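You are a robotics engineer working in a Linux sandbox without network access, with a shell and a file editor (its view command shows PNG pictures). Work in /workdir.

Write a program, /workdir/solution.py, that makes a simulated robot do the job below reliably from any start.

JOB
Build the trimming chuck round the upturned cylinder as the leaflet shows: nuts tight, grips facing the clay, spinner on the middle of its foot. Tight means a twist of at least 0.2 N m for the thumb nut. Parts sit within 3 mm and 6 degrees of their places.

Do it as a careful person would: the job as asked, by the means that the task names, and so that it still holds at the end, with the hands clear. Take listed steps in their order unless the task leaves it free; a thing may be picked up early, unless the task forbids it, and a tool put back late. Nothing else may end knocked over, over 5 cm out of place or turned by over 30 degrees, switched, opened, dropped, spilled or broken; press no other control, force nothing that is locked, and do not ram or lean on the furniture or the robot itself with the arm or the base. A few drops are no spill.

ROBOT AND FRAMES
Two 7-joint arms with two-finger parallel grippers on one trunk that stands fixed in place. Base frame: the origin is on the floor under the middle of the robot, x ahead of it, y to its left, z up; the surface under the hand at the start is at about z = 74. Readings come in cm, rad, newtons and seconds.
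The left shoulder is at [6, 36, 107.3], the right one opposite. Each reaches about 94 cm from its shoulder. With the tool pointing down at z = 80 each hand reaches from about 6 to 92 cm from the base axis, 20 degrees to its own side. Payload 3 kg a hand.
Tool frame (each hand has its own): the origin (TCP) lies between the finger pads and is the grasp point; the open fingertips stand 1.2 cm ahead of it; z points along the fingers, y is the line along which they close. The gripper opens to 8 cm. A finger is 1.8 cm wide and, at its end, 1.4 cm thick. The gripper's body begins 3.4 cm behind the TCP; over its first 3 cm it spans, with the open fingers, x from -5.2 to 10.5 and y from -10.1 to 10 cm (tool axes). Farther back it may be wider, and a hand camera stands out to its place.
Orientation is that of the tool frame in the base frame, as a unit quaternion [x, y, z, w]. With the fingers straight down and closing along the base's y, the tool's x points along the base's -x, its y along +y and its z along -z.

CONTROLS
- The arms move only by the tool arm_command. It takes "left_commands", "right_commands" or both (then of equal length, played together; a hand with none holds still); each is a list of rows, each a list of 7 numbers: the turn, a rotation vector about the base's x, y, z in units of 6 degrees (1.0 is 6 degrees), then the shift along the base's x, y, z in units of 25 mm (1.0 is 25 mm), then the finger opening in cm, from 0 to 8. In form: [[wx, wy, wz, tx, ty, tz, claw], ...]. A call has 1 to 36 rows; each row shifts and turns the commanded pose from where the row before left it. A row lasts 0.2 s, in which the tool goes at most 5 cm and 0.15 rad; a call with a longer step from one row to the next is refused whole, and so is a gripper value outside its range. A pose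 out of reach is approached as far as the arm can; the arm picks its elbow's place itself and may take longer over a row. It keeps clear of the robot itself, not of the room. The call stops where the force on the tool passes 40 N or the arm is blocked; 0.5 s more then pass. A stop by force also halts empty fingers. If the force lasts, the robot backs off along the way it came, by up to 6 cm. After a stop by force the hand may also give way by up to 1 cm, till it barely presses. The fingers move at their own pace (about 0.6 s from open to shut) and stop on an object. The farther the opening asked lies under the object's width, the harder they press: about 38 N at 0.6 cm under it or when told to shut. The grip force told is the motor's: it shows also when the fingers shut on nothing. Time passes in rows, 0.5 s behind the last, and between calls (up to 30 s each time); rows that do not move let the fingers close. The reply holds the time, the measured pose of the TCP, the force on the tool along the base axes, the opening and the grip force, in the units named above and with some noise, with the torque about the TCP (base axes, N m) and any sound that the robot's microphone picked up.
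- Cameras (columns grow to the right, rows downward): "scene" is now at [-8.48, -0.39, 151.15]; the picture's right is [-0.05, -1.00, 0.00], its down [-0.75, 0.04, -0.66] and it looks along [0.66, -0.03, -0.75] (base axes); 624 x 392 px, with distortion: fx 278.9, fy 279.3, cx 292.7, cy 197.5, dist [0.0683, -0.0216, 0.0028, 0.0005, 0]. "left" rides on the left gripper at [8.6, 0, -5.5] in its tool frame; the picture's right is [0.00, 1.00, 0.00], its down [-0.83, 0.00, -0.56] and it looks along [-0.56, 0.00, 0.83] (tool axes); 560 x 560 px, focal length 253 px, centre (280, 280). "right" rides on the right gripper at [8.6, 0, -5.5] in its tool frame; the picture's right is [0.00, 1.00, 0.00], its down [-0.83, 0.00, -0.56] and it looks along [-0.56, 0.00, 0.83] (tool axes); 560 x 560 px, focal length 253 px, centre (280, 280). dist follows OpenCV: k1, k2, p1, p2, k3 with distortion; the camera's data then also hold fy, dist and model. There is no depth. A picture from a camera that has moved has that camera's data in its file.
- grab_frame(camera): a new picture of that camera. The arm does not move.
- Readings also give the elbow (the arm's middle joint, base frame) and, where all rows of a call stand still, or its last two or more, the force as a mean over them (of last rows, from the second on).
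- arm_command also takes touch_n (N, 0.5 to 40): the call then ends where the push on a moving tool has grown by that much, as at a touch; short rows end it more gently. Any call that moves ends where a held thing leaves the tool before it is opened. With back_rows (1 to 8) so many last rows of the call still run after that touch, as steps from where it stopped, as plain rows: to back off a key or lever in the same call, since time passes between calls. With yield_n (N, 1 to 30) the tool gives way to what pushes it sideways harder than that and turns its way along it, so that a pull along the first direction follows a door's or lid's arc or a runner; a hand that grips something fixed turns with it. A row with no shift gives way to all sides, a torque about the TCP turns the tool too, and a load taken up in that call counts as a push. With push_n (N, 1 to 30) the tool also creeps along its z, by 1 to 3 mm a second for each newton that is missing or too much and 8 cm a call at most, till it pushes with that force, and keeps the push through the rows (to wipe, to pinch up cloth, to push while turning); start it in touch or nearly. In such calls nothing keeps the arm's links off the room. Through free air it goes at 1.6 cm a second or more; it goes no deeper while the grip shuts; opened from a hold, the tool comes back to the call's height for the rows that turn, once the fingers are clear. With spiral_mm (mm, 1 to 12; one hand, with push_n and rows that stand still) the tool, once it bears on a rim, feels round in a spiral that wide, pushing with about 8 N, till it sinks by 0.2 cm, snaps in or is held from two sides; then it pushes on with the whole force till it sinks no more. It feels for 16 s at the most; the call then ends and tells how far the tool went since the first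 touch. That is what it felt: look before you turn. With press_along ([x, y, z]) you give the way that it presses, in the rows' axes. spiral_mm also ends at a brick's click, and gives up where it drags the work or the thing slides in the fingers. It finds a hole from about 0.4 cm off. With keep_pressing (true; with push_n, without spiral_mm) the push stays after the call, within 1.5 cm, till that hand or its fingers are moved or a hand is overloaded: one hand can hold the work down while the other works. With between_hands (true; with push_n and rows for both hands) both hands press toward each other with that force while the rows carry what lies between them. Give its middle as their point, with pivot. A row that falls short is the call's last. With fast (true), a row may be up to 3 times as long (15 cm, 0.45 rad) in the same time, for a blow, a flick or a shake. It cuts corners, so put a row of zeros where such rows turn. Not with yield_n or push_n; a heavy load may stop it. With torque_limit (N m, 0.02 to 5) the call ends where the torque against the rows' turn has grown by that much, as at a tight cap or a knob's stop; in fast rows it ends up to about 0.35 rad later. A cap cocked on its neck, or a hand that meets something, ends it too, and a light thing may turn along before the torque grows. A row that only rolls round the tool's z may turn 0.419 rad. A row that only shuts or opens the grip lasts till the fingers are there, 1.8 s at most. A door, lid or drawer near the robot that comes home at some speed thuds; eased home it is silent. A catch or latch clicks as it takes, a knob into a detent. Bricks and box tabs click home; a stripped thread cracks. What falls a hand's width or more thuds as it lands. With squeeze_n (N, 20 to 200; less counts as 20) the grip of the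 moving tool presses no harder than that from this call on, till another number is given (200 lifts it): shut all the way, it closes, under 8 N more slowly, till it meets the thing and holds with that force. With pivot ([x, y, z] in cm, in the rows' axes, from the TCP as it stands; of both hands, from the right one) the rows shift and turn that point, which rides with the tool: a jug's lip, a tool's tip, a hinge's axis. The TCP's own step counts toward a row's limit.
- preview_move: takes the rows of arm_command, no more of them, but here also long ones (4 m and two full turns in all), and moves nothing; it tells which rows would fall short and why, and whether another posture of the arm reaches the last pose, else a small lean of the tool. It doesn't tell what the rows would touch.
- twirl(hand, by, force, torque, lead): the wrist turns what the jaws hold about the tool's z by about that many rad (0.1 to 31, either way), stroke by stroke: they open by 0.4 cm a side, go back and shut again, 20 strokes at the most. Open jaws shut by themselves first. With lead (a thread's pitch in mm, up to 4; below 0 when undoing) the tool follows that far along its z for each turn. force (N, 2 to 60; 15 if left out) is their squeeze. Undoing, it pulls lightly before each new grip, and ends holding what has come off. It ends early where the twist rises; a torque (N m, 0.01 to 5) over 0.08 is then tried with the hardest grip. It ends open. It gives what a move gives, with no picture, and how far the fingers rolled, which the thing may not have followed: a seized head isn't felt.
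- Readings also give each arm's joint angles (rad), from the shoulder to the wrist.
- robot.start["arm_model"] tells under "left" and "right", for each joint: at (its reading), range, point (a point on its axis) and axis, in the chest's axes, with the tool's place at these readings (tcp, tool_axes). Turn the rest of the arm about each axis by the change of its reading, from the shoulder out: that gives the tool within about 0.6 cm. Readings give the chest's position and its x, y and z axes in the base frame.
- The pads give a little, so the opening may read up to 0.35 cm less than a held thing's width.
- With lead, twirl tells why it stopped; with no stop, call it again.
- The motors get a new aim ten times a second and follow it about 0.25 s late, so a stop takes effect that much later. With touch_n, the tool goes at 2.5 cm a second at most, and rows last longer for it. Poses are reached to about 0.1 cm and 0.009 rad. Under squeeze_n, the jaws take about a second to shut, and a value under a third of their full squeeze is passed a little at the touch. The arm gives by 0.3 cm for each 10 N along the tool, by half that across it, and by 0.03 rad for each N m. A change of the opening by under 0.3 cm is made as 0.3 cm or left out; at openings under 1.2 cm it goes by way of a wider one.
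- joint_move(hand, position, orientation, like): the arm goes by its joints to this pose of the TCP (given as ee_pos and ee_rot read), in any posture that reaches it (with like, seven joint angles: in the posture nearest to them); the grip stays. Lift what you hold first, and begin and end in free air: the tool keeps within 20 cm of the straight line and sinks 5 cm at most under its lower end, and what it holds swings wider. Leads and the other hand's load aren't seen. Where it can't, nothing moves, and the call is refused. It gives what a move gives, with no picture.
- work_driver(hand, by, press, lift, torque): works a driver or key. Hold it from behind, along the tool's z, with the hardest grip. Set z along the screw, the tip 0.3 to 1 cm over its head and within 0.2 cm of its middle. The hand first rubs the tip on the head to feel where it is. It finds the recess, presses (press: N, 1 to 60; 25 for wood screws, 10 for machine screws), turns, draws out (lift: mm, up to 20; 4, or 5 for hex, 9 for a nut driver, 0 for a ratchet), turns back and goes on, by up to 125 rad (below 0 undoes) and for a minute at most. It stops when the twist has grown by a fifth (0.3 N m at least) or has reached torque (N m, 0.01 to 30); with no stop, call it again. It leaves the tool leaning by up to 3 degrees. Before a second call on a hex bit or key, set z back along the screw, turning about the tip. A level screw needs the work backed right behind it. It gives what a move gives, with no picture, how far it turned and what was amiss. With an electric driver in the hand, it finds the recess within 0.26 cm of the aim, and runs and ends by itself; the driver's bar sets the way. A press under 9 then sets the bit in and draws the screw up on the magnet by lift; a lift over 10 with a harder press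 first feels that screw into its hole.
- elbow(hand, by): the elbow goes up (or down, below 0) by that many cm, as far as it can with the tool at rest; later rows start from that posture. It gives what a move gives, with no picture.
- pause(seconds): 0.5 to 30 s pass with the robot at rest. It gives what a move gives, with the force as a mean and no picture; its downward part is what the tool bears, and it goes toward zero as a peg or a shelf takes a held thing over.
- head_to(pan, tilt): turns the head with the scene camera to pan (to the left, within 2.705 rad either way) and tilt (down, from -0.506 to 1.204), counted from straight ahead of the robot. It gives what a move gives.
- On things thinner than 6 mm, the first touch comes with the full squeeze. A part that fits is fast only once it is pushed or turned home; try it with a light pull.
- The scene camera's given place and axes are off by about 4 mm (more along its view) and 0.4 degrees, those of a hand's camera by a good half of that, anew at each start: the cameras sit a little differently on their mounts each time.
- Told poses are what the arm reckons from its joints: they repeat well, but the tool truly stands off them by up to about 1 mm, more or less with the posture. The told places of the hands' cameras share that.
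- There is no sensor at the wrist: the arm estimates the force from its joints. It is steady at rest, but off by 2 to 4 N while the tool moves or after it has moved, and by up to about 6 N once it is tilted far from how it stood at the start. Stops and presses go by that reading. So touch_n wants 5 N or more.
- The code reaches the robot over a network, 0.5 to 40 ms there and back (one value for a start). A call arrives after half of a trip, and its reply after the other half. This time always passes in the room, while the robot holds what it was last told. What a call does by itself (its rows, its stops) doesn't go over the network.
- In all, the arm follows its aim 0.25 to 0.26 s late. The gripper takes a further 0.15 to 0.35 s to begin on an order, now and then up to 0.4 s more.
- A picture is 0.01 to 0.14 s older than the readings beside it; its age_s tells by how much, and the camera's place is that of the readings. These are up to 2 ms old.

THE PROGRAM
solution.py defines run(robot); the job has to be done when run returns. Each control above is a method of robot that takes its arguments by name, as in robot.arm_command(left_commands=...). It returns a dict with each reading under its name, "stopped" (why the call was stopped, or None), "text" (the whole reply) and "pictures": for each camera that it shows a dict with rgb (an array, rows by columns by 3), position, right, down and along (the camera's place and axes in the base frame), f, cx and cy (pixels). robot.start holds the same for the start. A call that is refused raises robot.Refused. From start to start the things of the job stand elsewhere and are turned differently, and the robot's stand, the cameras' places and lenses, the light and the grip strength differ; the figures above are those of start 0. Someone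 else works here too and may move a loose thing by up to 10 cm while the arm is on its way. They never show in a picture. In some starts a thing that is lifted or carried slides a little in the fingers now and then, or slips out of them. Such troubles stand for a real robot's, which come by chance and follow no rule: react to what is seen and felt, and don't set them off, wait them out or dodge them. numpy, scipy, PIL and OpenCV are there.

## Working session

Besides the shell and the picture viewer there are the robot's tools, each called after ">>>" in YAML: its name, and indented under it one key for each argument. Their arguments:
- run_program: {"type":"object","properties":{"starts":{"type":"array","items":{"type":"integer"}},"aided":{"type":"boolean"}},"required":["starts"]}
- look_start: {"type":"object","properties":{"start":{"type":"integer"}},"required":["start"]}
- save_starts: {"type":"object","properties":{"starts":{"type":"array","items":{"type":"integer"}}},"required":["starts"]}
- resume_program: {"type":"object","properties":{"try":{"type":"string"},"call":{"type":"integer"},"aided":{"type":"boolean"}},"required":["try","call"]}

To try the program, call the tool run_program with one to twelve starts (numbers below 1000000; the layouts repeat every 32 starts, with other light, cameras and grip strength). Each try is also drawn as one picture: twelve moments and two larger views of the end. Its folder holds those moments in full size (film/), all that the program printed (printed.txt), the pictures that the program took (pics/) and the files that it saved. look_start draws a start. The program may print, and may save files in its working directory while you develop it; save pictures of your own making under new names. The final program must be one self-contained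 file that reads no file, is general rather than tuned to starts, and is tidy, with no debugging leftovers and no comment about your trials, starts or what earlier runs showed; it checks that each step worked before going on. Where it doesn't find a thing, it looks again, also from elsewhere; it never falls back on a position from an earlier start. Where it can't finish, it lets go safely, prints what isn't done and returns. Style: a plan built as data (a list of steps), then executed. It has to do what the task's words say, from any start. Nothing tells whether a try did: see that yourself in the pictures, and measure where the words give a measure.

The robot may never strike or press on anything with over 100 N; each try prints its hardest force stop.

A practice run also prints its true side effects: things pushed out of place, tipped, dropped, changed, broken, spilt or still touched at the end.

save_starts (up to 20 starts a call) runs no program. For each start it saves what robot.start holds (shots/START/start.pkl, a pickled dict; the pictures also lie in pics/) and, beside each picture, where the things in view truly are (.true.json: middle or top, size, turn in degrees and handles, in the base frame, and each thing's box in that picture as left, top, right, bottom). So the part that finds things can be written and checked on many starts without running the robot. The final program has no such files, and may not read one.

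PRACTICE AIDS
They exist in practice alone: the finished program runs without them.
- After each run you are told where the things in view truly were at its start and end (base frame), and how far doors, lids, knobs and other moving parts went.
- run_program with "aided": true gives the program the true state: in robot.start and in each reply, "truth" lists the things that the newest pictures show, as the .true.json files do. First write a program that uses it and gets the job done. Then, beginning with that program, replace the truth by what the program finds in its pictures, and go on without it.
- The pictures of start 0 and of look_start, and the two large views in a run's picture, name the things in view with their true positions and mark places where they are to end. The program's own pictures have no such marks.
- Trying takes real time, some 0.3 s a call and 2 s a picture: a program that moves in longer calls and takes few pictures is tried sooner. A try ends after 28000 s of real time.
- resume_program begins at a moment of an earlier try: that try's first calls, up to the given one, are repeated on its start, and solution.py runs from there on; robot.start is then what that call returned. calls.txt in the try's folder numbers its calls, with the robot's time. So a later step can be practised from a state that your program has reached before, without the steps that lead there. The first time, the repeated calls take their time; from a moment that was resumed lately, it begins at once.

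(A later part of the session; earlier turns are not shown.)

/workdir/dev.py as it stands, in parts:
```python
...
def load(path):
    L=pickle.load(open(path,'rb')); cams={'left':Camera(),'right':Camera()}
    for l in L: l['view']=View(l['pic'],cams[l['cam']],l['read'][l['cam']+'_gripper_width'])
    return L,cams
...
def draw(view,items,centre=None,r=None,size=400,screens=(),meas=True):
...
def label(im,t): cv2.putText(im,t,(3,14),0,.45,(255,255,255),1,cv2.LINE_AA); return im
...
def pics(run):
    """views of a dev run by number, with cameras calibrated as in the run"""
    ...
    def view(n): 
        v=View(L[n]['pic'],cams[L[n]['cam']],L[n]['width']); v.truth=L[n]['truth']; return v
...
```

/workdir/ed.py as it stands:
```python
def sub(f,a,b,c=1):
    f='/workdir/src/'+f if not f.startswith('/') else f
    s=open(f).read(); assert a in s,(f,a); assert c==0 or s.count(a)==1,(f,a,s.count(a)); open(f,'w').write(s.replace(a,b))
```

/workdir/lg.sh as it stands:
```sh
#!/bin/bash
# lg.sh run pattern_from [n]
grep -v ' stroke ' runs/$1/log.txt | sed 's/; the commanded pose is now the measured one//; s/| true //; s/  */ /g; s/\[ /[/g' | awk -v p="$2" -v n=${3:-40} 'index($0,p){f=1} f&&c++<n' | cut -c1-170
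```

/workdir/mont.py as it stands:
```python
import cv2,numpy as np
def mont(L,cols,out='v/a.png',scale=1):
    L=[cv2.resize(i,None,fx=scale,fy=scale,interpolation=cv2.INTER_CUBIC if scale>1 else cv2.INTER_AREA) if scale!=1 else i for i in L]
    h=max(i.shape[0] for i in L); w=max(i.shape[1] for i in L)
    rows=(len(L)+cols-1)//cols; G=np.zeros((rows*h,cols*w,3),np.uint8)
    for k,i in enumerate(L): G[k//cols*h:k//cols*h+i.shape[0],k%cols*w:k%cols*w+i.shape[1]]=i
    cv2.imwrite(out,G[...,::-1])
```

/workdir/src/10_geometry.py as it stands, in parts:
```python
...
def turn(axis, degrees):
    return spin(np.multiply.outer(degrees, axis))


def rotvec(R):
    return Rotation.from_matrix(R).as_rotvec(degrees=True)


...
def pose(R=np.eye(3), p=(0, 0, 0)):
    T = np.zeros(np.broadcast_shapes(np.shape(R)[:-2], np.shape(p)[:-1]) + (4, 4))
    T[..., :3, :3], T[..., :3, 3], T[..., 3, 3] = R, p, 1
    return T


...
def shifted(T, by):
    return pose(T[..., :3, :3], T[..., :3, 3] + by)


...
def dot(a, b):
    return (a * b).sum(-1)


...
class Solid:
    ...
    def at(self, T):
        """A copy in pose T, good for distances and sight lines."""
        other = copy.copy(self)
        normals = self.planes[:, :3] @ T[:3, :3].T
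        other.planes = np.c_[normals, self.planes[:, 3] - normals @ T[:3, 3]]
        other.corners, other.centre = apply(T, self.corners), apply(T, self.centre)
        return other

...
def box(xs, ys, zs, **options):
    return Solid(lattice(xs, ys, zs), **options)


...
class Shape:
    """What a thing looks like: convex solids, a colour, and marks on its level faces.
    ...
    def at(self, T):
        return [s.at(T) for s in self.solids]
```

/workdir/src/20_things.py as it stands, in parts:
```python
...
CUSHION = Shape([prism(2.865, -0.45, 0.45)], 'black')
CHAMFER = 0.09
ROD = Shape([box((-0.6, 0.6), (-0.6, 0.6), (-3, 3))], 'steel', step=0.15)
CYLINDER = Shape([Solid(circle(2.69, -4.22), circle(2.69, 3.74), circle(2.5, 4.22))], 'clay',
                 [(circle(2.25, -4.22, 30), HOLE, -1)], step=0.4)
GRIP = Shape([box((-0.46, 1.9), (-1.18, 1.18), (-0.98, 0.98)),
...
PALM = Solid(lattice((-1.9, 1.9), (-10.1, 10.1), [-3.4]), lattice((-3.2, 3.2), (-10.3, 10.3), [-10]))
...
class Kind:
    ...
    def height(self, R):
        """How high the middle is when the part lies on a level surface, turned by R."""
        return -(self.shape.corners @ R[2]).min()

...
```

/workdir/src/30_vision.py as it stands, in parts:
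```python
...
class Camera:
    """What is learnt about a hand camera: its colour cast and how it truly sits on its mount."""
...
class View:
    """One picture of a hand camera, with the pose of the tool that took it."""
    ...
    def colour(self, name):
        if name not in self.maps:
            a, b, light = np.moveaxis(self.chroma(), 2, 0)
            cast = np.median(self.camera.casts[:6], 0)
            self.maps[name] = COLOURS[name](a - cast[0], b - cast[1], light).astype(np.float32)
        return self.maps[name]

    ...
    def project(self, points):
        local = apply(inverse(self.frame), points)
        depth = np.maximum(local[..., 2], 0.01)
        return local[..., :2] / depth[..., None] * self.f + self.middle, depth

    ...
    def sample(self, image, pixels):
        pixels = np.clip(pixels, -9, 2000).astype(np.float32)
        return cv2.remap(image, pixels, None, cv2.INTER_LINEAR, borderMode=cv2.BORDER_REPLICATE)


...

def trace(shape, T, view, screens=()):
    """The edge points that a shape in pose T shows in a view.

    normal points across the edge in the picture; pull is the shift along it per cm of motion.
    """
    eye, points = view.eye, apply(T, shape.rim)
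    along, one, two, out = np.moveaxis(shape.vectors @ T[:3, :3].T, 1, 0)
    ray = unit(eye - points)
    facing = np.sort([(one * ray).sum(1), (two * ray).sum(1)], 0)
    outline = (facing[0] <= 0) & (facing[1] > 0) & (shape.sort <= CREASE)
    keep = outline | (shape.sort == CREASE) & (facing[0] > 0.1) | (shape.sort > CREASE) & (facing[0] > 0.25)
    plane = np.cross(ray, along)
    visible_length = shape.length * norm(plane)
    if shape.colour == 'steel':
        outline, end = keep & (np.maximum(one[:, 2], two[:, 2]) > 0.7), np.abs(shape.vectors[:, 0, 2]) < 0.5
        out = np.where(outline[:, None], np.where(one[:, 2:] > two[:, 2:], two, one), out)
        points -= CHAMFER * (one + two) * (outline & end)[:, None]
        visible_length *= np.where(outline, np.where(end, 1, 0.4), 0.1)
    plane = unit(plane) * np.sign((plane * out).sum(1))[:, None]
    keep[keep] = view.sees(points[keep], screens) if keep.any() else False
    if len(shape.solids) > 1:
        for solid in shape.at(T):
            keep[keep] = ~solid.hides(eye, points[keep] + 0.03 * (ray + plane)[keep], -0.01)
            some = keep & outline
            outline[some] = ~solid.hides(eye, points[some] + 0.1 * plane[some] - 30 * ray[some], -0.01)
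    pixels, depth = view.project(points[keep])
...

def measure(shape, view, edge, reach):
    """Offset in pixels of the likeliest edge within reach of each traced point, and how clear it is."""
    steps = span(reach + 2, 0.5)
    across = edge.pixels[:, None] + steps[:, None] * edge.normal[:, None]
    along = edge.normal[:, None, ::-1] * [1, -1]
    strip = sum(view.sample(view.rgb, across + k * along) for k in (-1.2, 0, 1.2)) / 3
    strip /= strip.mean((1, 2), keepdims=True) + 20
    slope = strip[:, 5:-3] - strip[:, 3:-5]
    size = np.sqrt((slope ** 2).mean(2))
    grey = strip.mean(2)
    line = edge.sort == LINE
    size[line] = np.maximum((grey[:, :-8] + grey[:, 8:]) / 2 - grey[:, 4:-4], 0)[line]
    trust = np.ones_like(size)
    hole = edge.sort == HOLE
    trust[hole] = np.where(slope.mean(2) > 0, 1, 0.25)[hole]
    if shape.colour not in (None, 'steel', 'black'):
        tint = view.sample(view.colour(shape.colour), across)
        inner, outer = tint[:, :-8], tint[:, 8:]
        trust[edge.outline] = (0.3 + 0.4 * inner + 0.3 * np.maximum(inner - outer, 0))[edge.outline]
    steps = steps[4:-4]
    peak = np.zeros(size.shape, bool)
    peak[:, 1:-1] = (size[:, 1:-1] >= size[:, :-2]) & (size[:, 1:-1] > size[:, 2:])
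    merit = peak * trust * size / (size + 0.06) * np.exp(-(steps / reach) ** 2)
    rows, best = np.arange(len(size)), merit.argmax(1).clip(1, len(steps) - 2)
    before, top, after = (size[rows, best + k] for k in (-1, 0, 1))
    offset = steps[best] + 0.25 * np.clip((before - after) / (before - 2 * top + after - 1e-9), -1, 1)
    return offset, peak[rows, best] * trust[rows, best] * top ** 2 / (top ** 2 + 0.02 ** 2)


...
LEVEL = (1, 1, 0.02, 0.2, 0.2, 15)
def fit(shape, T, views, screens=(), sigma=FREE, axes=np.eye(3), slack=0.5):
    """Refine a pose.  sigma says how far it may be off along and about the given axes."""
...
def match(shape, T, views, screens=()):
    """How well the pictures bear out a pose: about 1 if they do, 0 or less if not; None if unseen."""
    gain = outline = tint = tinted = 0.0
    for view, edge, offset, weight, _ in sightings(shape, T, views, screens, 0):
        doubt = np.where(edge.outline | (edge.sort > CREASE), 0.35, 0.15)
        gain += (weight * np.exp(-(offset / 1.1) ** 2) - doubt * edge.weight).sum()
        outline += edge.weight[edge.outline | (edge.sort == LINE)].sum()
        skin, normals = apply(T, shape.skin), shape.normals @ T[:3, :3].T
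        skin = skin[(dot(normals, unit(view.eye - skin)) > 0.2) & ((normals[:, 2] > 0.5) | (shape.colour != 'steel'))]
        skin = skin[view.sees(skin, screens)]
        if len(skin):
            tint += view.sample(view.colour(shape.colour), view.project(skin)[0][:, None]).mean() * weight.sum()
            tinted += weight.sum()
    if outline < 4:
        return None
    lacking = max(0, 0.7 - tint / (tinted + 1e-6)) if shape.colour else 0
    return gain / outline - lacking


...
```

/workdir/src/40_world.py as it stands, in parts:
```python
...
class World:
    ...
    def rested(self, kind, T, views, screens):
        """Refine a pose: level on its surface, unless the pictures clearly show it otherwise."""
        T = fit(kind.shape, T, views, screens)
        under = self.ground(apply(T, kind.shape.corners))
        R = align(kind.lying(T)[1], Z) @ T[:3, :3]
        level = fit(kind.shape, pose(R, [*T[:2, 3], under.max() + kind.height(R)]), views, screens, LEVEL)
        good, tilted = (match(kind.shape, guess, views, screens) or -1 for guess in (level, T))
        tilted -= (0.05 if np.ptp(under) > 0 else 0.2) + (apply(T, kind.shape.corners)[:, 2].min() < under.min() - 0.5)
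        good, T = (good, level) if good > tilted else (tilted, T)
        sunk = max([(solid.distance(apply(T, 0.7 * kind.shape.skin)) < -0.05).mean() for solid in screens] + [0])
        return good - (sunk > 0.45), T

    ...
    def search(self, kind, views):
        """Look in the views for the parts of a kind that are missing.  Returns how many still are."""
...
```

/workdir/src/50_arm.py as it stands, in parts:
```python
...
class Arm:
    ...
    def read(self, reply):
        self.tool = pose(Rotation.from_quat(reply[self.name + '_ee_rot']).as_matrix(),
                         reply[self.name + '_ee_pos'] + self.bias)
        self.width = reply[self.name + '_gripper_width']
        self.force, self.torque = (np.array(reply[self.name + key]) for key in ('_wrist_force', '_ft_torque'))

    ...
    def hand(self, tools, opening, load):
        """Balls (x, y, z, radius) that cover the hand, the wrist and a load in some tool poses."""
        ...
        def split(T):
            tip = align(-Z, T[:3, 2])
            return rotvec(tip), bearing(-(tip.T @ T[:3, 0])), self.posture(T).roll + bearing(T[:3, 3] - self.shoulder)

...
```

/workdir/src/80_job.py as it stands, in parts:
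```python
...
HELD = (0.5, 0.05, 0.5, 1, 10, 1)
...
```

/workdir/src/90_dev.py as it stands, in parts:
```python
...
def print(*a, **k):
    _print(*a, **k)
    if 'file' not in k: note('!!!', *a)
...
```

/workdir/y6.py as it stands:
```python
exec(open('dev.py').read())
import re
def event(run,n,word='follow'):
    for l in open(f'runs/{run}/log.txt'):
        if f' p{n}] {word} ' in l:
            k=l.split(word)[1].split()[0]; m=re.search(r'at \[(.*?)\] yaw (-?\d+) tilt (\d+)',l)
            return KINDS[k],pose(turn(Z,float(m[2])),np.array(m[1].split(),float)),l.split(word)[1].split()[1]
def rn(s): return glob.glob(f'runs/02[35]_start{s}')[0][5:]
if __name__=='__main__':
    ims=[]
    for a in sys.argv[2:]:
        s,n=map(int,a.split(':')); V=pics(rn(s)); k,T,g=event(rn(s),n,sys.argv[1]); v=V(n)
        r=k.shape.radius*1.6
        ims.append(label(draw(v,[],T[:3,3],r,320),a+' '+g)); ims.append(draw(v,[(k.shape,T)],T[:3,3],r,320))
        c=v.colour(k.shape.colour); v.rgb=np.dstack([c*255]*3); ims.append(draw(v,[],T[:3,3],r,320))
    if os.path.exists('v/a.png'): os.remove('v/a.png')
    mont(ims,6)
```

View /workdir/v/a.png

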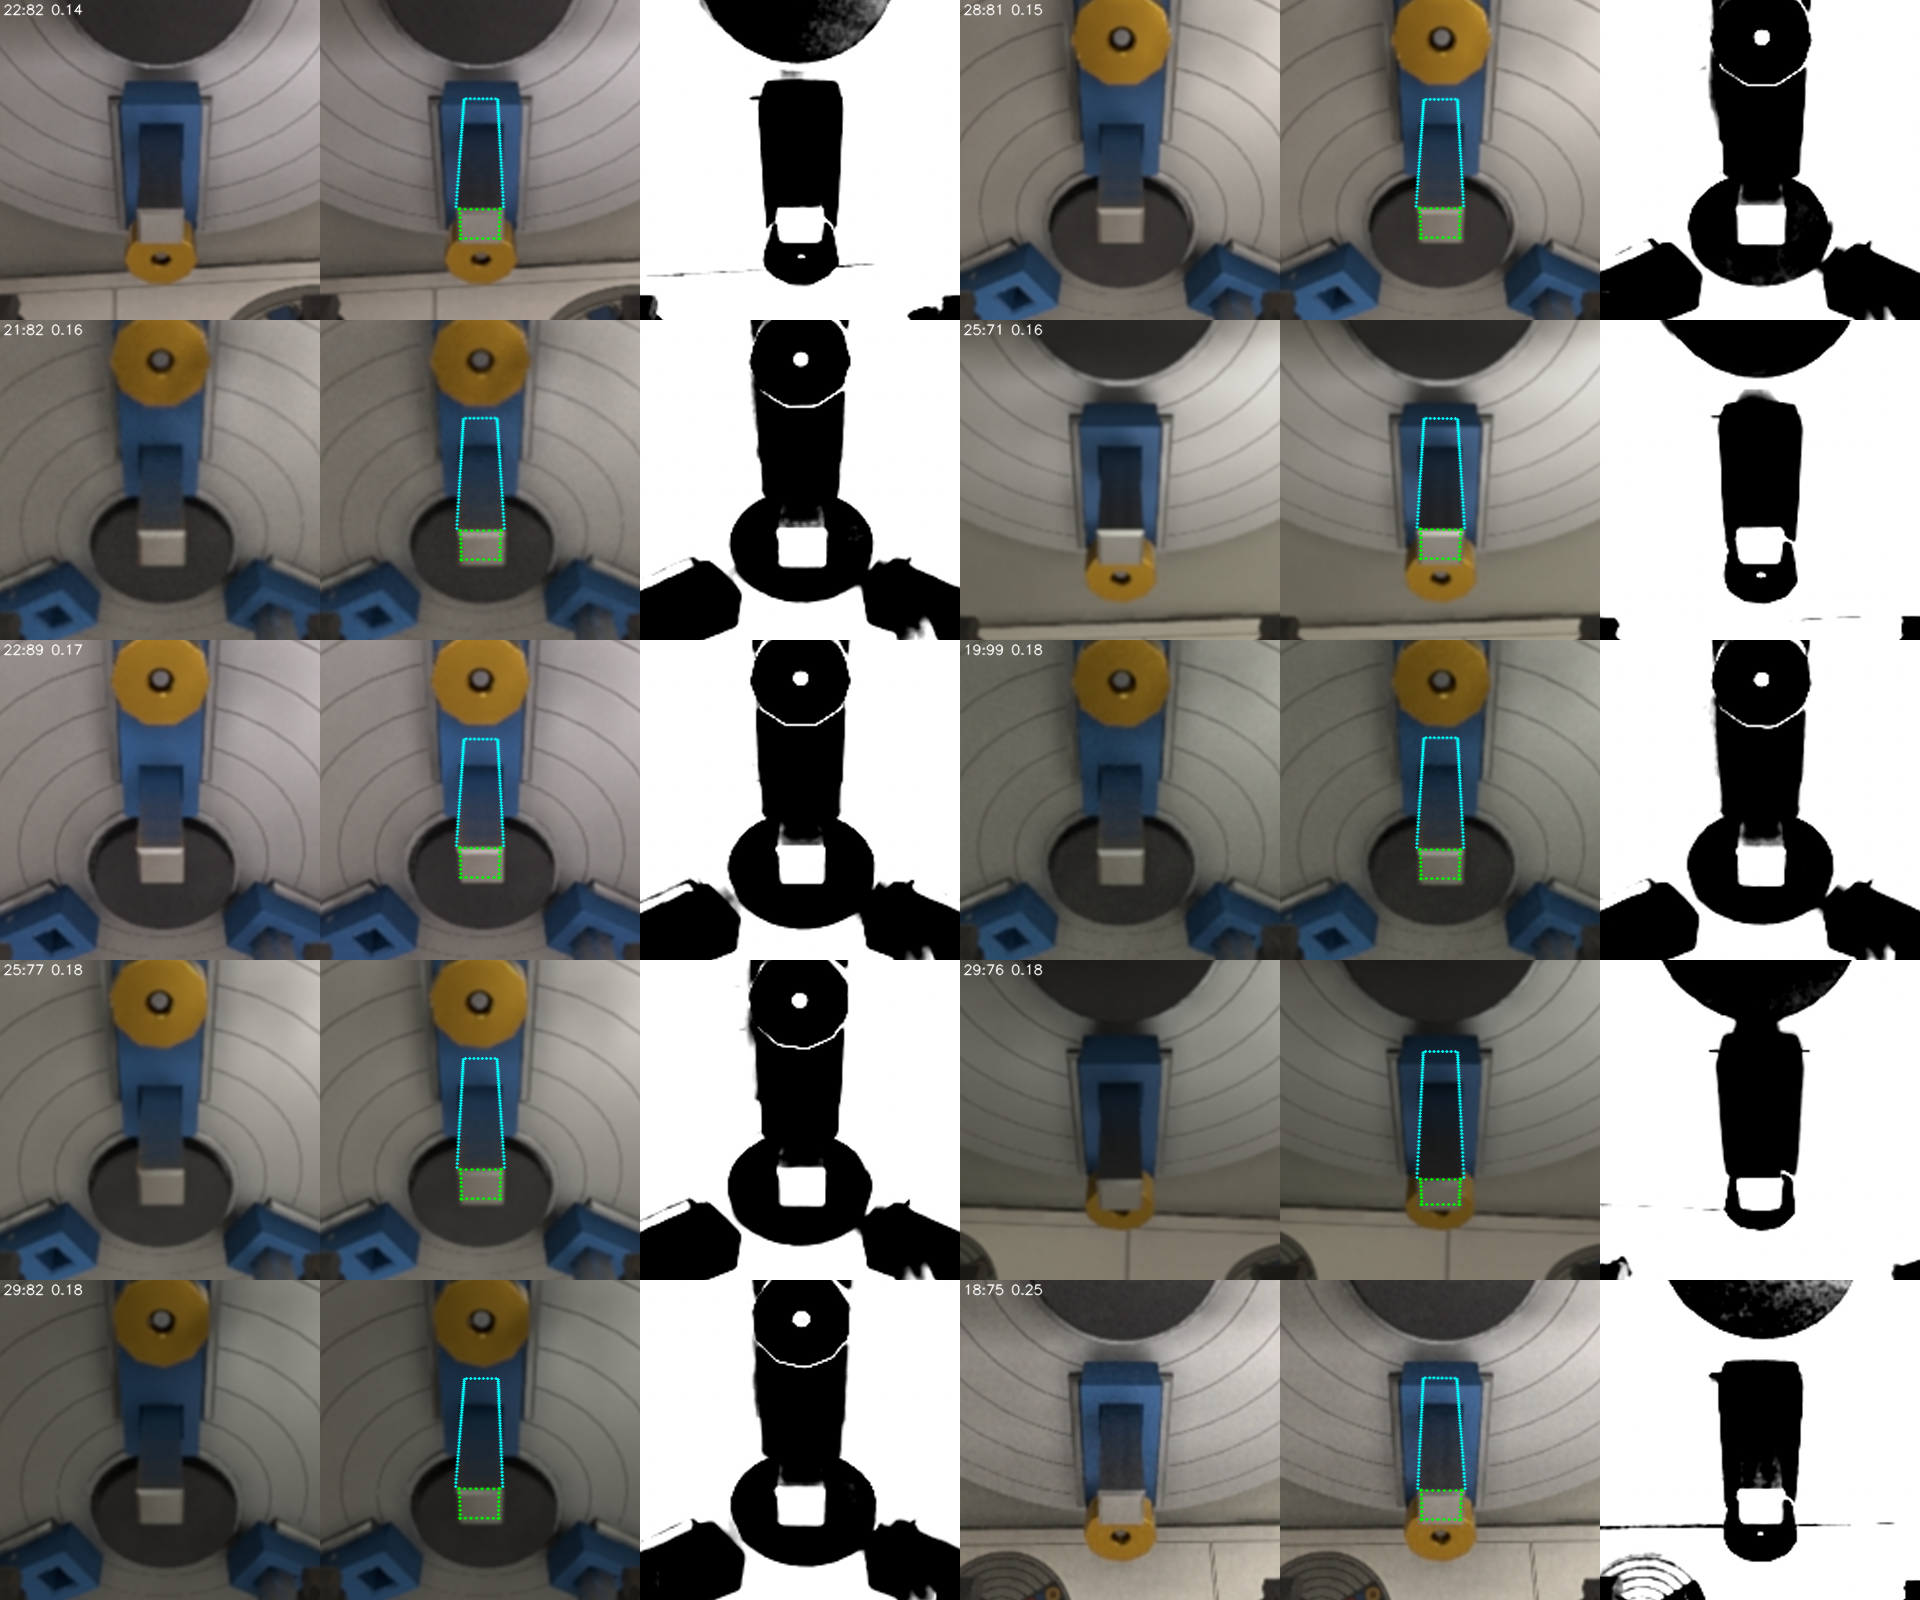

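```bash
cd /workdir && cat > y8.py <<'E'
exec(open('y6.py').read().split("if __name__")[0])
S=[]
for s in list(range(17,32)):
    run=rn(s); L=open(f'runs/{run}/log.txt').read().splitlines()
    if not any('home rod' in l for l in L): continue
    V=pics(run); last=None
    for l in L:
        m=re.search(r'p(\d+)\] (follow|home) rod (-?[\d.]+).*at \[(.*?)\] yaw (-?\d+) tilt (\d+)',l)
        if m:
            v=V(int(m[1])); v.maps={}; p=np.array(m[4].split(),float)
            tag='home' if m[2]=='home' else 'rack' if abs(p[2]-77.9)<.05 else 'table'
            if tag=='table' and int(m[6])>45: tag='lying'
            S.append((tag,f'{s}:{m[1]}',float(m[3]),pose(turn(Z,float(m[5])),p),int(m[6]),dict(rgb=v.rgb.astype(np.float16),told=v.told,mount=v.camera.mount,casts=v.camera.casts[:6],hand=v.hand,f=v.f,middle=v.middle,tool=v.tool)))
for x in S: x[-1]['hand']=[(h.planes,h.corners,h.centre,h.radius) for h in x[-1]['hand']]
pickle.dump(S,open('/tmp/rods.pkl','wb')); from collections import Counter; print(Counter(x[0] for x in S)); print([x[:3]+x[4:5] for x in S if x[0] in('table','lying')])
E
python3 y8.py; ls -la /tmp/rods.pkl
```

```text
Counter({'rack': 93, 'home': 47, 'table': 7, 'lying': 6})
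[('table', '19:83', 0.44, 11), ('table', '19:84', 0.55, 0), ('table', '19:85', 0.4, 11), ('table', '19:86', 0.41, 13), ('table', '19:87', 0.45, 0), ('lying', '25:82', 0.61, 90), ('lying', '25:83', 0.5, 90), ('lying', '25:85', 0.55, 90), ('lying', '25:86', 0.49, 90), ('lying', '25:88', 0.67, 180), ('lying', '25:89', 0.58, 180), ('table', '29:71', 0.44, 0), ('table', '29:72', 0.39, 0)]
-rw-r--r-- 1 agent agent 288380318 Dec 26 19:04 /tmp/rods.pkl
```

```bash
cd /workdir && cat > y9.py <<'E'
exec(open('dev.py').read())
S=pickle.load(open('/tmp/rods.pkl','rb'))
def mk(d):
    v=View.__new__(View); c=Camera(); c.mount=d['mount']; c.casts=d['casts']; v.camera=c; v.rgb=d['rgb'].astype(np.float32); v.told=d['told']; v.f=d['f']; v.middle=d['middle']; v.tool=d['tool']; v.maps={}
    v.hand=[]
    for pl,co,ce,r in d['hand']:
        h=copy.copy(PALM); h.planes,h.corners,h.centre,h.radius=pl,co,ce,r; v.hand.append(h)
    return v
src=open('src/30_vision.py').read()
old=src[src.index("def trace("):src.index("def measure(")]
def variant(near,far,side,thr=.3,wn=1,ws=.1):
    new=old.replace("        points -= CHAMFER * (one + two) * (outline & end)[:, None]\n",f"""        face = dot(out, ray)[:, None]; top = one + two - out
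        points -= np.where(face > {thr}, {near[0]} * out + {near[1]} * top, np.where(face < -{thr}, {far[0]} * out + {far[1]} * top, {side[0]} * out + {side[1]} * top)) * (outline & end)[:, None]
        visible_length = visible_length * np.where((face[:, 0] > {thr}) & outline & end, {wn}, 1)
""").replace("np.where(end, 1, 0.4), 0.1)",f"np.where(end, 1, 0.4), {ws})")
    assert new!=old; exec(new,globals())
BASE=box((-1.275,1.275),(-1.275,1.275),(-3,-1.2))
def evaluate(name):
    R={}
    for tag,n,g,T,tilt,d in S:
        if tag=='lying': continue
        v=d.setdefault('v',None) or mk(d)
        if tag=='table': T=pose(T[:3,:3],[*T[:2,3],77])
        sc=[] if tag=='table' else [BASE.at(T)]
        F=fit(ROD,T,[v],sc,(0.3,0.3,0.003,0.01,0.01,3),slack=.3); R.setdefault(tag,[]).append(match(ROD,F,[v],sc) or -1)
        if tag!='table':
            N=shifted(T,turn(Z,len(R[tag])*77)[:,0]*2.5); sc=[BASE.at(N)]
            R.setdefault('neg',[]).append(match(ROD,fit(ROD,N,[v],sc,(0.3,0.3,0.003,0.01,0.01,3),slack=.3),[v],sc) or -1)
    print(name,' | '.join(f"{k} {np.percentile(x,[0,10,50] if k!='neg' else [50,95,100])}" for k,x in R.items()),flush=True)
if __name__=='__main__':
    for a in [((.09,.09),(.09,.09),(.09,.09)),((0,.1),(.1,0),(.1,0)),((0,.1),(.1,0),(.05,.05)),((0,.1),(.1,0),(0,.1)),((0,.1),(.05,0),(.05,.05)),((0,.15),(.1,0),(.05,.05)),((0,0),(0,0),(0,0)),((0,.1),(.1,0),(.05,0))]:
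        variant(*a); evaluate(a)
E
time python3 y9.py
```

```text
((0.09, 0.09), (0.09, 0.09), (0.09, 0.09)) rack [0.19 0.31 0.49] | neg [-0.27  0.03  0.19] | home [0.14 0.17 0.39] | table [-0.31 -0.18  0.14]
((0, 0.1), (0.1, 0), (0.1, 0)) rack [0.28 0.39 0.58] | neg [-0.28  0.07  0.26] | home [0.26 0.37 0.46] | table [-0.33 -0.12  0.35]
((0, 0.1), (0.1, 0), (0.05, 0.05)) rack [0.2  0.32 0.53] | neg [-0.28  0.05  0.27] | home [0.24 0.35 0.56] | table [-0.21 -0.12  0.18]
((0, 0.1), (0.1, 0), (0, 0.1)) rack [0.11 0.24 0.44] | neg [-0.28  0.02  0.23] | home [0.22 0.34 0.5 ] | table [-0.06 -0.05  0.17]
((0, 0.1), (0.05, 0), (0.05, 0.05)) rack [0.21 0.3  0.52] | neg [-0.27  0.02  0.25] | home [0.23 0.35 0.53] | table [-0.21 -0.12  0.19]
((0, 0.15), (0.1, 0), (0.05, 0.05)) rack [0.23 0.37 0.52] | neg [-0.28  0.03  0.24] | home [0.26 0.36 0.55] | table [-0.21 -0.13  0.19]
((0, 0), (0, 0), (0, 0)) rack [0.08 0.15 0.4 ] | neg [-0.27  0.03  0.27] | home [0.15 0.25 0.46] | table [-0.14 -0.1   0.11]
((0, 0.1), (0.1, 0), (0.05, 0)) rack [0.19 0.31 0.52] | neg [-0.29  0.04  0.22] | home [0.23 0.34 0.56] | table [-0.2  -0.12  0.18]
real	0m37.571s
user	0m34.234s
sys	0m1.959s
```

```bash
cd /workdir && cat > y10.py <<'E'
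exec(open('y9.py').read().split("if __name__")[0])
S=[(a,n,g,pose(T[:3,:3],(40.13,3.91,77)) if n.startswith('19:8') and a=='table' else T,t,d) for a,n,g,T,t,d in S]
for a in [((0,.1),(.1,0),(.1,0)),((0,.14),(.1,0),(.1,0)),((0,.12),(.08,0),(.08,0)),((0,.14),(.08,0),(.08,0)),((0,.18),(.08,0),(.08,0)),((0,.14),(.08,0),(.08,0),.15),((0,.14),(.08,0),(.08,0),.3,1,.2),((0,.14),(.08,0),(.08,0),.3,1,.35),((0,.14),(.08,0),(.08,0),.3,.6,.2)]:
    variant(*a); evaluate(a)
E
python3 y10.py
```

```text
((0, 0.1), (0.1, 0), (0.1, 0)) rack [0.28 0.39 0.58] | neg [-0.28  0.07  0.26] | home [0.26 0.37 0.46] | table [-0.33 -0.12  0.69]
((0, 0.14), (0.1, 0), (0.1, 0)) rack [0.28 0.42 0.58] | neg [-0.28  0.04  0.28] | home [0.27 0.39 0.49] | table [-0.33 -0.13  0.69]
((0, 0.12), (0.08, 0), (0.08, 0)) rack [0.27 0.41 0.57] | neg [-0.28  0.03  0.22] | home [0.19 0.33 0.5 ] | table [-0.31 -0.11  0.68]
((0, 0.14), (0.08, 0), (0.08, 0)) rack [0.28 0.42 0.55] | neg [-0.27  0.02  0.23] | home [0.19 0.34 0.49] | table [-0.31 -0.11  0.64]
((0, 0.18), (0.08, 0), (0.08, 0)) rack [0.26 0.35 0.48] | neg [-0.28  0.04  0.26] | home [0.17 0.32 0.43] | table [-0.31 -0.11  0.57]
((0, 0.14), (0.08, 0), (0.08, 0), 0.15) rack [0.24 0.39 0.55] | neg [-0.27  0.02  0.23] | home [0.19 0.34 0.49] | table [-0.31 -0.11  0.64]
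((0, 0.14), (0.08, 0), (0.08, 0), 0.3, 1, 0.2) rack [0.34 0.49 0.62] | neg [-0.26  0.04  0.27] | home [0.25 0.41 0.55] | table [-0.23 -0.1   0.73]
((0, 0.14), (0.08, 0), (0.08, 0), 0.3, 1, 0.35) rack [0.44 0.58 0.71] | neg [-0.27  0.04  0.3 ] | home [0.38 0.52 0.66] | table [-0.15 -0.03  0.86]
((0, 0.14), (0.08, 0), (0.08, 0), 0.3, 0.6, 0.2) rack [0.41 0.49 0.64] | neg [-0.28  0.03  0.19] | home [0.25 0.45 0.55] | table [-0.16 -0.07  0.77]
```

```bash
cd /workdir && cat > p1.py <<'E'
from ed import sub
sub('30_vision.py','''        points -= CHAMFER * (one + two) * (outline & end)[:, None]
        visible_length *= np.where(outline, np.where(end, 1, 0.4), 0.1)
''','''        near = dot(out, ray) > 0.3
        points -= CHAMFER * np.where(near[:, None], one + two - out, out) * (outline & end)[:, None]
        visible_length *= np.where(outline, np.where(end, 1 - 0.4 * near, 0.4), 0.2)
''')
sub('20_things.py','''CHAMFER = 0.09
ROD = Shape([box((-0.6, 0.6), (-0.6, 0.6), (-3, 3))], 'steel', step=0.15)
''','''ROD = Shape([box((-0.6, 0.6), (-0.6, 0.6), (-3, 3))], 'steel', step=0.15)
CHAMFER = 0.11  # round a rod's ends; the one that faces the camera is as bright as the top
''')
sub('30_vision.py','''            tint += view.sample(view.colour(shape.colour), view.project(skin)[0][:, None]).mean() * weight.sum()
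''','''            pixels = view.project(skin)[0][:, None]
            glare = view.sample(view.rgb, pixels).max(-1) > 248
            tint += np.maximum(view.sample(view.colour(shape.colour), pixels), glare).mean() * weight.sum()
''')
sub('40_world.py','''        level = fit(kind.shape, pose(R, [*T[:2, 3], under.max() + kind.height(R)]), views, screens, LEVEL)
''','''        ray = T[:3, 3] - np.mean([view.eye for view in views], 0)
        middle = T[:3, 3] + ray * (under.max() + kind.height(R) - T[2, 3]) / ray[2]
        level = fit(kind.shape, pose(R, middle), views, screens, LEVEL)
''')
E
python3 p1.py; cat > y11.py <<'E'
exec(open('y6.py').read().split("if __name__")[0])
for s in range(17,32):
    run=rn(s); L=open(f'runs/{run}/log.txt').read().splitlines(); V=None; kind=None
    for l in L:
        m=re.search(r'move (\w+)',l)
        if m: kind=m[1]
        m=re.search(r'p(\d+)\] record (\S+) (\S+) (\[.*?\]) (\[.*?\]).*at \[(.*?)\] yaw (-?\d+) tilt (\d+)',l)
        if m and kind=='rod' and m[8]=='0':
            V=V or pics(run); v=V(int(m[1])); T=pose(turn(Z,float(m[7])),np.array(m[6].split(),float))
            sc=[box((-1.5,1.5),(-1.5,1.5),(-3,-1.2)).at(T)]
            F=fit(ROD,T,[v],sc,HELD,v.tool[:3,:3])
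            print(s,m[1],'old',m[2],m[3],m[4],m[5],'new',round(match(ROD,F,[v],sc),2),round(match(ROD,T,[v],sc),2),(F-T)[:3,3]@v.tool[:3,:3],rotvec(F[:3,:3]@T[:3,:3].T)@v.tool[:3,:3])
E
python3 y11.py | sed 's/  */ /g'
```

```text
17 68 old 0.44 -0.02 [-0. -0.01 -0.06] [-0.2 -6.07 0.05] new 0.55 -0.0 [0.09 0.01 0.1 ] [ 0.27 1.18 -0.09]
17 72 old 0.39 0.29 [ 0.08 -0.01 -0.01] [ 0.19 0.58 -0.09] new 0.43 -0.16 [ 0.12 -0.01 0.06] [ 0.56 0.7 -0.23]
17 77 old 0.51 0.42 [-0.03 0. 0.03] [ 0.02 0.28 -0.04] new 0.54 -0.12 [0.07 0.01 0.08] [-0.02 1.34 -0.01]
17 82 old 0.49 0.15 [-0.17 0. -0.02] [ 0.13 -6.98 -0.07] new 0.56 0.01 [0.15 0. 0.05] [ 0.19 1.43 -0.08]
18 72 old 0.48 -0.05 [-0.08 -0. -0.15] [-0.02 -7.15 -0.03] new 0.58 0.28 [ 0.16 -0.01 -0.04] [-0.1 0.79 0.06]
18 78 old 0.54 -0.06 [ 0.04 -0. -0.25] [-0.06 -6.63 -0.03] new 0.74 0.31 [ 0.24 -0.01 -0.11] [-0.57 1.17 -0.02]
18 84 old 0.54 -0.0 [ 0.44 0.02 -0.4 ] [ 0.4 -5.25 0.06] new 0.59 0.41 [ 0.25 -0.01 -0.12] [ 0.06 0.73 -0.12]
19 88 old 0.01 -0.14 [-0.18 0.01 0.2 ] [0.09 1.39 0. ] new 0.04 -0.17 [0.24 0.02 0.21] [0.23 9.9 0.01]
19 96 old 0.53 -0.1 [ 0.11 -0.01 -0.22] [-0.25 -5.84 -0.16] new 0.48 0.3 [-0.09 0.01 0.08] [0.29 0.35 0.01]
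19 102 old 0.54 0.05 [ 0.45 -0.02 -0.15] [-0.18 1.87 -0.12] new 0.54 0.26 [0.12 0.01 0.17] [ 0.32 7.21 -0.11]
20 70 old 0.53 0.12 [ 0.02 -0.03 -0.04] [-0.19 0.08 -0.06] new 0.61 -0.03 [ 0.09 -0.04 0. ] [-0.4 -0.36 -0.06]
20 76 old 0.53 -0.14 [ 0.2 -0. -0.27] [-0.13 -5.66 0.09] new 0.55 0.35 [-0. -0.02 0.02] [-0.15 0.33 -0.1 ]
20 81 old 0.58 0.27 [ 0.31 -0. -0.22] [-0.07 -5.24 0.06] new 0.71 -0.13 [ 0.06 -0.02 0.09] [-0.42 0.61 -0.09]
21 73 old 0.3 0.15 [ 0.19 -0.01 -0.32] [-0.41 -5.7 0.08] new 0.28 -0.07 [-0.09 0.01 -0.01] [0.08 0.59 0.07]
21 79 old 0.27 0.19 [-0.25 0. -0.01] [ 0.18 -0.46 0.03] new 0.25 -0.13 [ 0.02 0.02 -0.01] [ 0.47 5.54 -0.06]
21 86 old 0.28 0.16 [-0.18 0.01 -0.07] [ 0.12 -7.52 -0.03] new 0.38 -0.1 [0.1 0.01 0.02] [ 0.35 0.29 -0.07]
22 79 old 0.43 0.16 [ 0.3 -0.02 -0.27] [-0.14 -6.07 -0.2 ] new 0.44 -0.07 [ 0.13 -0.02 0.01] [ 0.43 0.38 -0.18]
22 86 old 0.51 0.47 [-0.01 -0. -0. ] [-0.15 0.04 -0.02] new 0.53 0.09 [0.12 0. 0.03] [ 0.07 -0.22 -0.06]
22 93 old 0.36 0.32 [-0.11 -0. 0.06] [-0.07 0.24 -0.03] new 0.39 -0.05 [ 0.1 -0.01 0.14] [-0.12 7.47 0.06]
23 73 old 0.41 -0.19 [ 0.02 -0. -0.2 ] [-0.12 -6.86 0.05] new 0.44 0.25 [ 0.16 -0. -0.05] [-0.06 0.32 0.03]
23 78 old 0.44 -0.14 [ 0.41 0.01 -0.36] [ 0.62 -5.58 -0.11] new 0.46 0.39 [ 0.15 -0. -0.07] [ 0.33 0.4 -0.14]
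23 83 old 0.46 -0.12 [-0.1 -0. -0.15] [-0.05 -7. -0. ] new 0.54 0.42 [ 0.22 -0.01 -0.08] [-0.14 1.31 -0.02]
24 74 old 0.11 0.01 [-0.12 -0. 0. ] [ 0.24 -5.19 -0.14] new 0.15 -0.19 [ 0.16 -0.01 0.05] [-0.11 1.79 -0.03]
24 79 old 0.6 0.22 [ 0.38 0.03 -0.29] [ 0.31 -4.96 0.16] new 0.56 -0.03 [0.06 0. 0.04] [-0.09 0.69 0.02]
24 84 old 0.54 0.43 [-0.03 -0. 0.04] [ 0.06 0.5 -0.04] new 0.57 -0.02 [ 0.16 -0. 0.12] [ 0.23 7.83 -0.09]
25 69 old 0.48 0.13 [-0.05 -0.01 -0.12] [-0.35 -6.5 0.16] new 0.54 0.06 [ 0.13 -0. 0. ] [-0.08 1.04 0.03]
25 75 old 0.52 0.36 [-0.06 -0.02 0.03] [ 0.06 0.52 -0.04] new 0.54 -0.06 [ 0.14 -0.02 0. ] [ 0.29 0.22 -0.06]
25 80 old 0.5 -0.1 [-0.13 -0. -0.11] [-0.33 -6.68 -0.05] new 0.61 0.28 [ 0.15 -0. -0.02] [-0.22 1.03 0.05]
26 83 old 0.53 0.25 [ 0.24 0.01 -0.32] [ 0.07 -4.9 0.07] new 0.62 0.03 [ 0.04 -0.01 -0.04] [-0.52 0.91 0.08]
26 88 old 0.53 0.08 [ 0.46 0.01 -0.32] [ 0.19 -4.05 0.04] new 0.57 0.06 [ 0.21 -0.01 -0.02] [ 0.16 1.42 -0.11]
28 69 old 0.51 0.43 [-0. -0. 0.02] [-0.18 0.4 0.07] new 0.51 -0.01 [0.13 0. 0.03] [-0.01 0.16 -0. ]
28 73 old 0.53 -0.09 [ 0.16 -0.02 -0.26] [-0.48 -5.87 -0.11] new 0.51 0.45 [-0.01 0. 0.02] [ 0.09 0.24 -0. ]
28 85 old 0.53 0.05 [-0.2 0. -0.09] [ 0.11 -7.33 -0.09] new 0.64 0.4 [ 0.06 -0. 0.01] [0.02 0.82 0.02]
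29 73 old -0.06 0.12 [0.14 0.01 0.29] [ 0.11 13.84 -0.04] new 0.01 0.06 [0.12 0.01 0.52] [0. 3.55 0.03]
29 79 old 0.46 -0.1 [ 0.17 -0.02 -0.15] [-0.14 1.46 -0.13] new 0.43 0.28 [ 0.08 -0.01 -0.03] [ 0.22 1.12 -0.1 ]
30 81 old 0.5 -0.08 [ 0.03 -0. -0.03] [-0.03 1.51 -0.03] new 0.53 0.05 [ 0.14 0. -0.01] [-0.1 0.66 0.08]
30 85 old 0.51 -0.05 [ 0.06 -0.01 -0.07] [ 0.04 0.47 -0.12] new 0.52 0.1 [ 0.12 -0.01 -0.03] [ 0.14 -0.36 -0.11]
30 94 old 0.47 0.15 [-0.23 0. -0.07] [-0.08 -7.21 -0.02] new 0.62 0.18 [ 0.17 0.01 -0.01] [ 0.14 1.29 -0.08]
31 82 old 0.47 -0.25 [ 0.44 -0. -0.36] [ 0.1 -5.11 0.08] new 0.56 0.34 [ 0.18 -0.03 -0.07] [ 0.06 0.92 -0.21]
31 88 old 0.54 -0.22 [ 0.48 -0. -0.37] [ 0.08 -4.62 0.11] new 0.81 0.38 [ 0.22 -0.03 -0.08] [-0.21 0.93 -0.15]
31 94 old 0.47 -0.17 [ 0.41 -0. -0.36] [ 0.06 -5.16 0.11] new 0.42 0.31 [ 0.15 0. -0.07] [0.54 0.65 0.08]
```

```bash
cd /workdir && ./lg.sh 025_start31 '===== mount a nut 120' 80 | grep -v -e ' plate ' -e ' load ' -e record | sed -n '1,12p;22,42p'; echo; ./lg.sh 025_start21 '===== mount a grip' 400 | grep -v -e ' plate ' -e ' load ' | grep -B7 -A6 '!!! mount' | head -60
```

```text
[532s c291 p46] ===== mount a nut 120 
[535s c293 p47] follow nut 0.89 0.23 0.68 | at [75.66 22.47 74.74] yaw -2 tilt 0
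[535s c293 p47] !!! mount a nut: the nut cannot be taken 
[549s c297 p48] follow nut 0.95 0.08 15.63 | at [84.44 34.23 74.74] yaw -0 tilt 0
[551s c299 p49] follow nut 0.86 0.04 0.9 | at [75.65 22.51 74.74] yaw -1 tilt 0
[559s c301 p50] follow nut 0.93 0.02 0.3 | at [84.45 34.22 74.74] yaw -0 tilt 0
[559s c301 p50] move nut left False 11.2 lean 16 False open 4.07 
[563s c303 p51] follow nut 0.9 0.01 0.21 | at [84.45 34.23 74.74] yaw -0 tilt 0
[572s c310 p51] gripped 2.5 [0.3 1.3 0.9] 
[574s c312 p52] set down 12 [40.05 3.97 76.13] 
[590s c320 p53] follow nut 1.01 0.07 8.76 | at [39.93 4.04 74.74] yaw -3 tilt 0
[590s c320 p53] move nut left True 0.9 lean 0 0 open 4.3 
[813s c408 p60] gauge 0.82 [0.01 0. -0.05] | at [60.9 16.26 78.76] yaw 21 tilt 0
[827s c420 p61] gauge 0.89 [0.01 -0. -0.06] | at [60.95 16.26 78.75] yaw 19 tilt 0
[827s c420 p61] lag 23 
[827s c420 p61] ===== mount a nut -120 
[833s c422 p62] follow nut 0.88 0.05 1.15 | at [75.62 22.54 74.74] yaw -2 tilt 0
[833s c422 p62] drag left 8.0 0.0 [0.64 -0.77 0. ] [-4.5 0. 0. ] 
[842s c425 p62] pressed 0.09 [-0.3 1.1 1.1] 
[847s c426 p62] dragged [-4.25 -0.05 0.03] [1.8 1.4 7.6] 
[850s c429 p63] follow nut 0.91 0.28 0.56 | at [71.38 22.4 74.74] yaw -3 tilt 0
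[850s c429 p63] move nut left True 2.9 lean 0 0 open 3.4 
[855s c431 p64] follow nut 0.86 0.01 1.19 | at [71.38 22.39 74.75] yaw 34 tilt 0
[861s c435 p64] !!! mount a nut: the fingers met something by the nut 
[866s c439 p65] follow nut 0.89 0.01 0.14 | at [71.38 22.38 74.74] yaw -2 tilt 0
[866s c439 p65] move nut left True 3.1 lean 8 8 open 4.3 
[868s c441 p66] follow nut 0.89 0.01 0.12 | at [71.39 22.39 74.74] yaw -2 tilt 0
[876s c446 p66] gripped 2.45 [-0.7 1.9 -0.2] 
[886s c454 p68] touch -0.08 [-1.5 1.5 -0.3] [0.04 0.03] 
[891s c459 p69] home nut 0.94 [-0.01 0.07 0.01] [-0.7 0.06 0.29] | at [60.79 -0.03 79.43] yaw 24 tilt 1
[891s c459 p69] ===== tighten a nut -120 
[891s c459 p69] strokes left 1 180 
[897s c461 p70] gauge 0.85 [-0.01 0.01 0.56] | at [60.82 -0.12 79.38] yaw 24 tilt 0

[1274s c686 p95] ===== mount a grip 0 
[1280s c688 p96] follow grip 1.24 0.06 0.3 | at [59.61 -36.25 74.98] yaw -21 tilt 0
[1280s c688 p96] move grip right True 3.4 lean 8 8 open 3.3 
[1283s c690 p97] follow grip 1.05 0.02 0.11 | at [59.6 -36.26 74.99] yaw -21 tilt 0
[1290s c694 p97] !!! mount a grip: the fingers met something by the grip 
[1297s c698 p98] follow grip 0.97 0.05 0.2 | at [59.59 -36.21 74.98] yaw -21 tilt 0
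[1297s c698 p98] move grip right True 4.9 lean 8 8 open 3.3 
[1305s c700 p99] follow grip 0.87 0.04 0.94 | at [59.6 -36.24 74.96] yaw -22 tilt 0
[1315s c707 p99] gripped 2.26 [0.8 -0.1 0.7] 
[1315s c708 p100] record 0.79 0.32 [-0.15 -0. -0. ] [-0.02 -1.15 -0.02] | at [59.6 -36.26 74.96] yaw -22 tilt 0
[1327s c715 p101] touch -0.1 [0.4 0.1 3. ] [0.01 0.02] 
```

```bash
cd /workdir && sed -n '690,697p' runs/025_start21/calls.txt | cut -c1-260; sed -n '431,437p' runs/025_start31/calls.txt | cut -c1-260; python3 - <<'E'
exec(open('y6.py').read().split("if __name__")[0])
ims=[]
for s,n in ((21,97),(21,98),(21,100),(31,64),(31,65),(31,66),(24,54),(24,55),(24,56),(24,57)):
    V=pics(rn(s)); v=V(n); c={21:(59.6,-36.25,75),31:(71.4,22.4,74.7),24:(75,18.3,75.2)}[s]; ims.append(label(draw(v,[],c,7,400),f'{s}:{n}'))
os.remove('v/a.png'); mont(ims,5)
E
```

```text
690 1283.0 s grab_frame
691 1286.0 s arm_command
692 1286.9 s arm_command
693 1287.8 s arm_command
694 1290.1 s arm_command
695 1291.2 s pause
696 1293.1 s arm_command
697 1297.1 s arm_command
431 854.6 s grab_frame
432 856.5 s arm_command
433 857.4 s arm_command
434 858.4 s arm_command
435 860.8 s arm_command
436 861.8 s pause
437 863.7 s arm_command
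```

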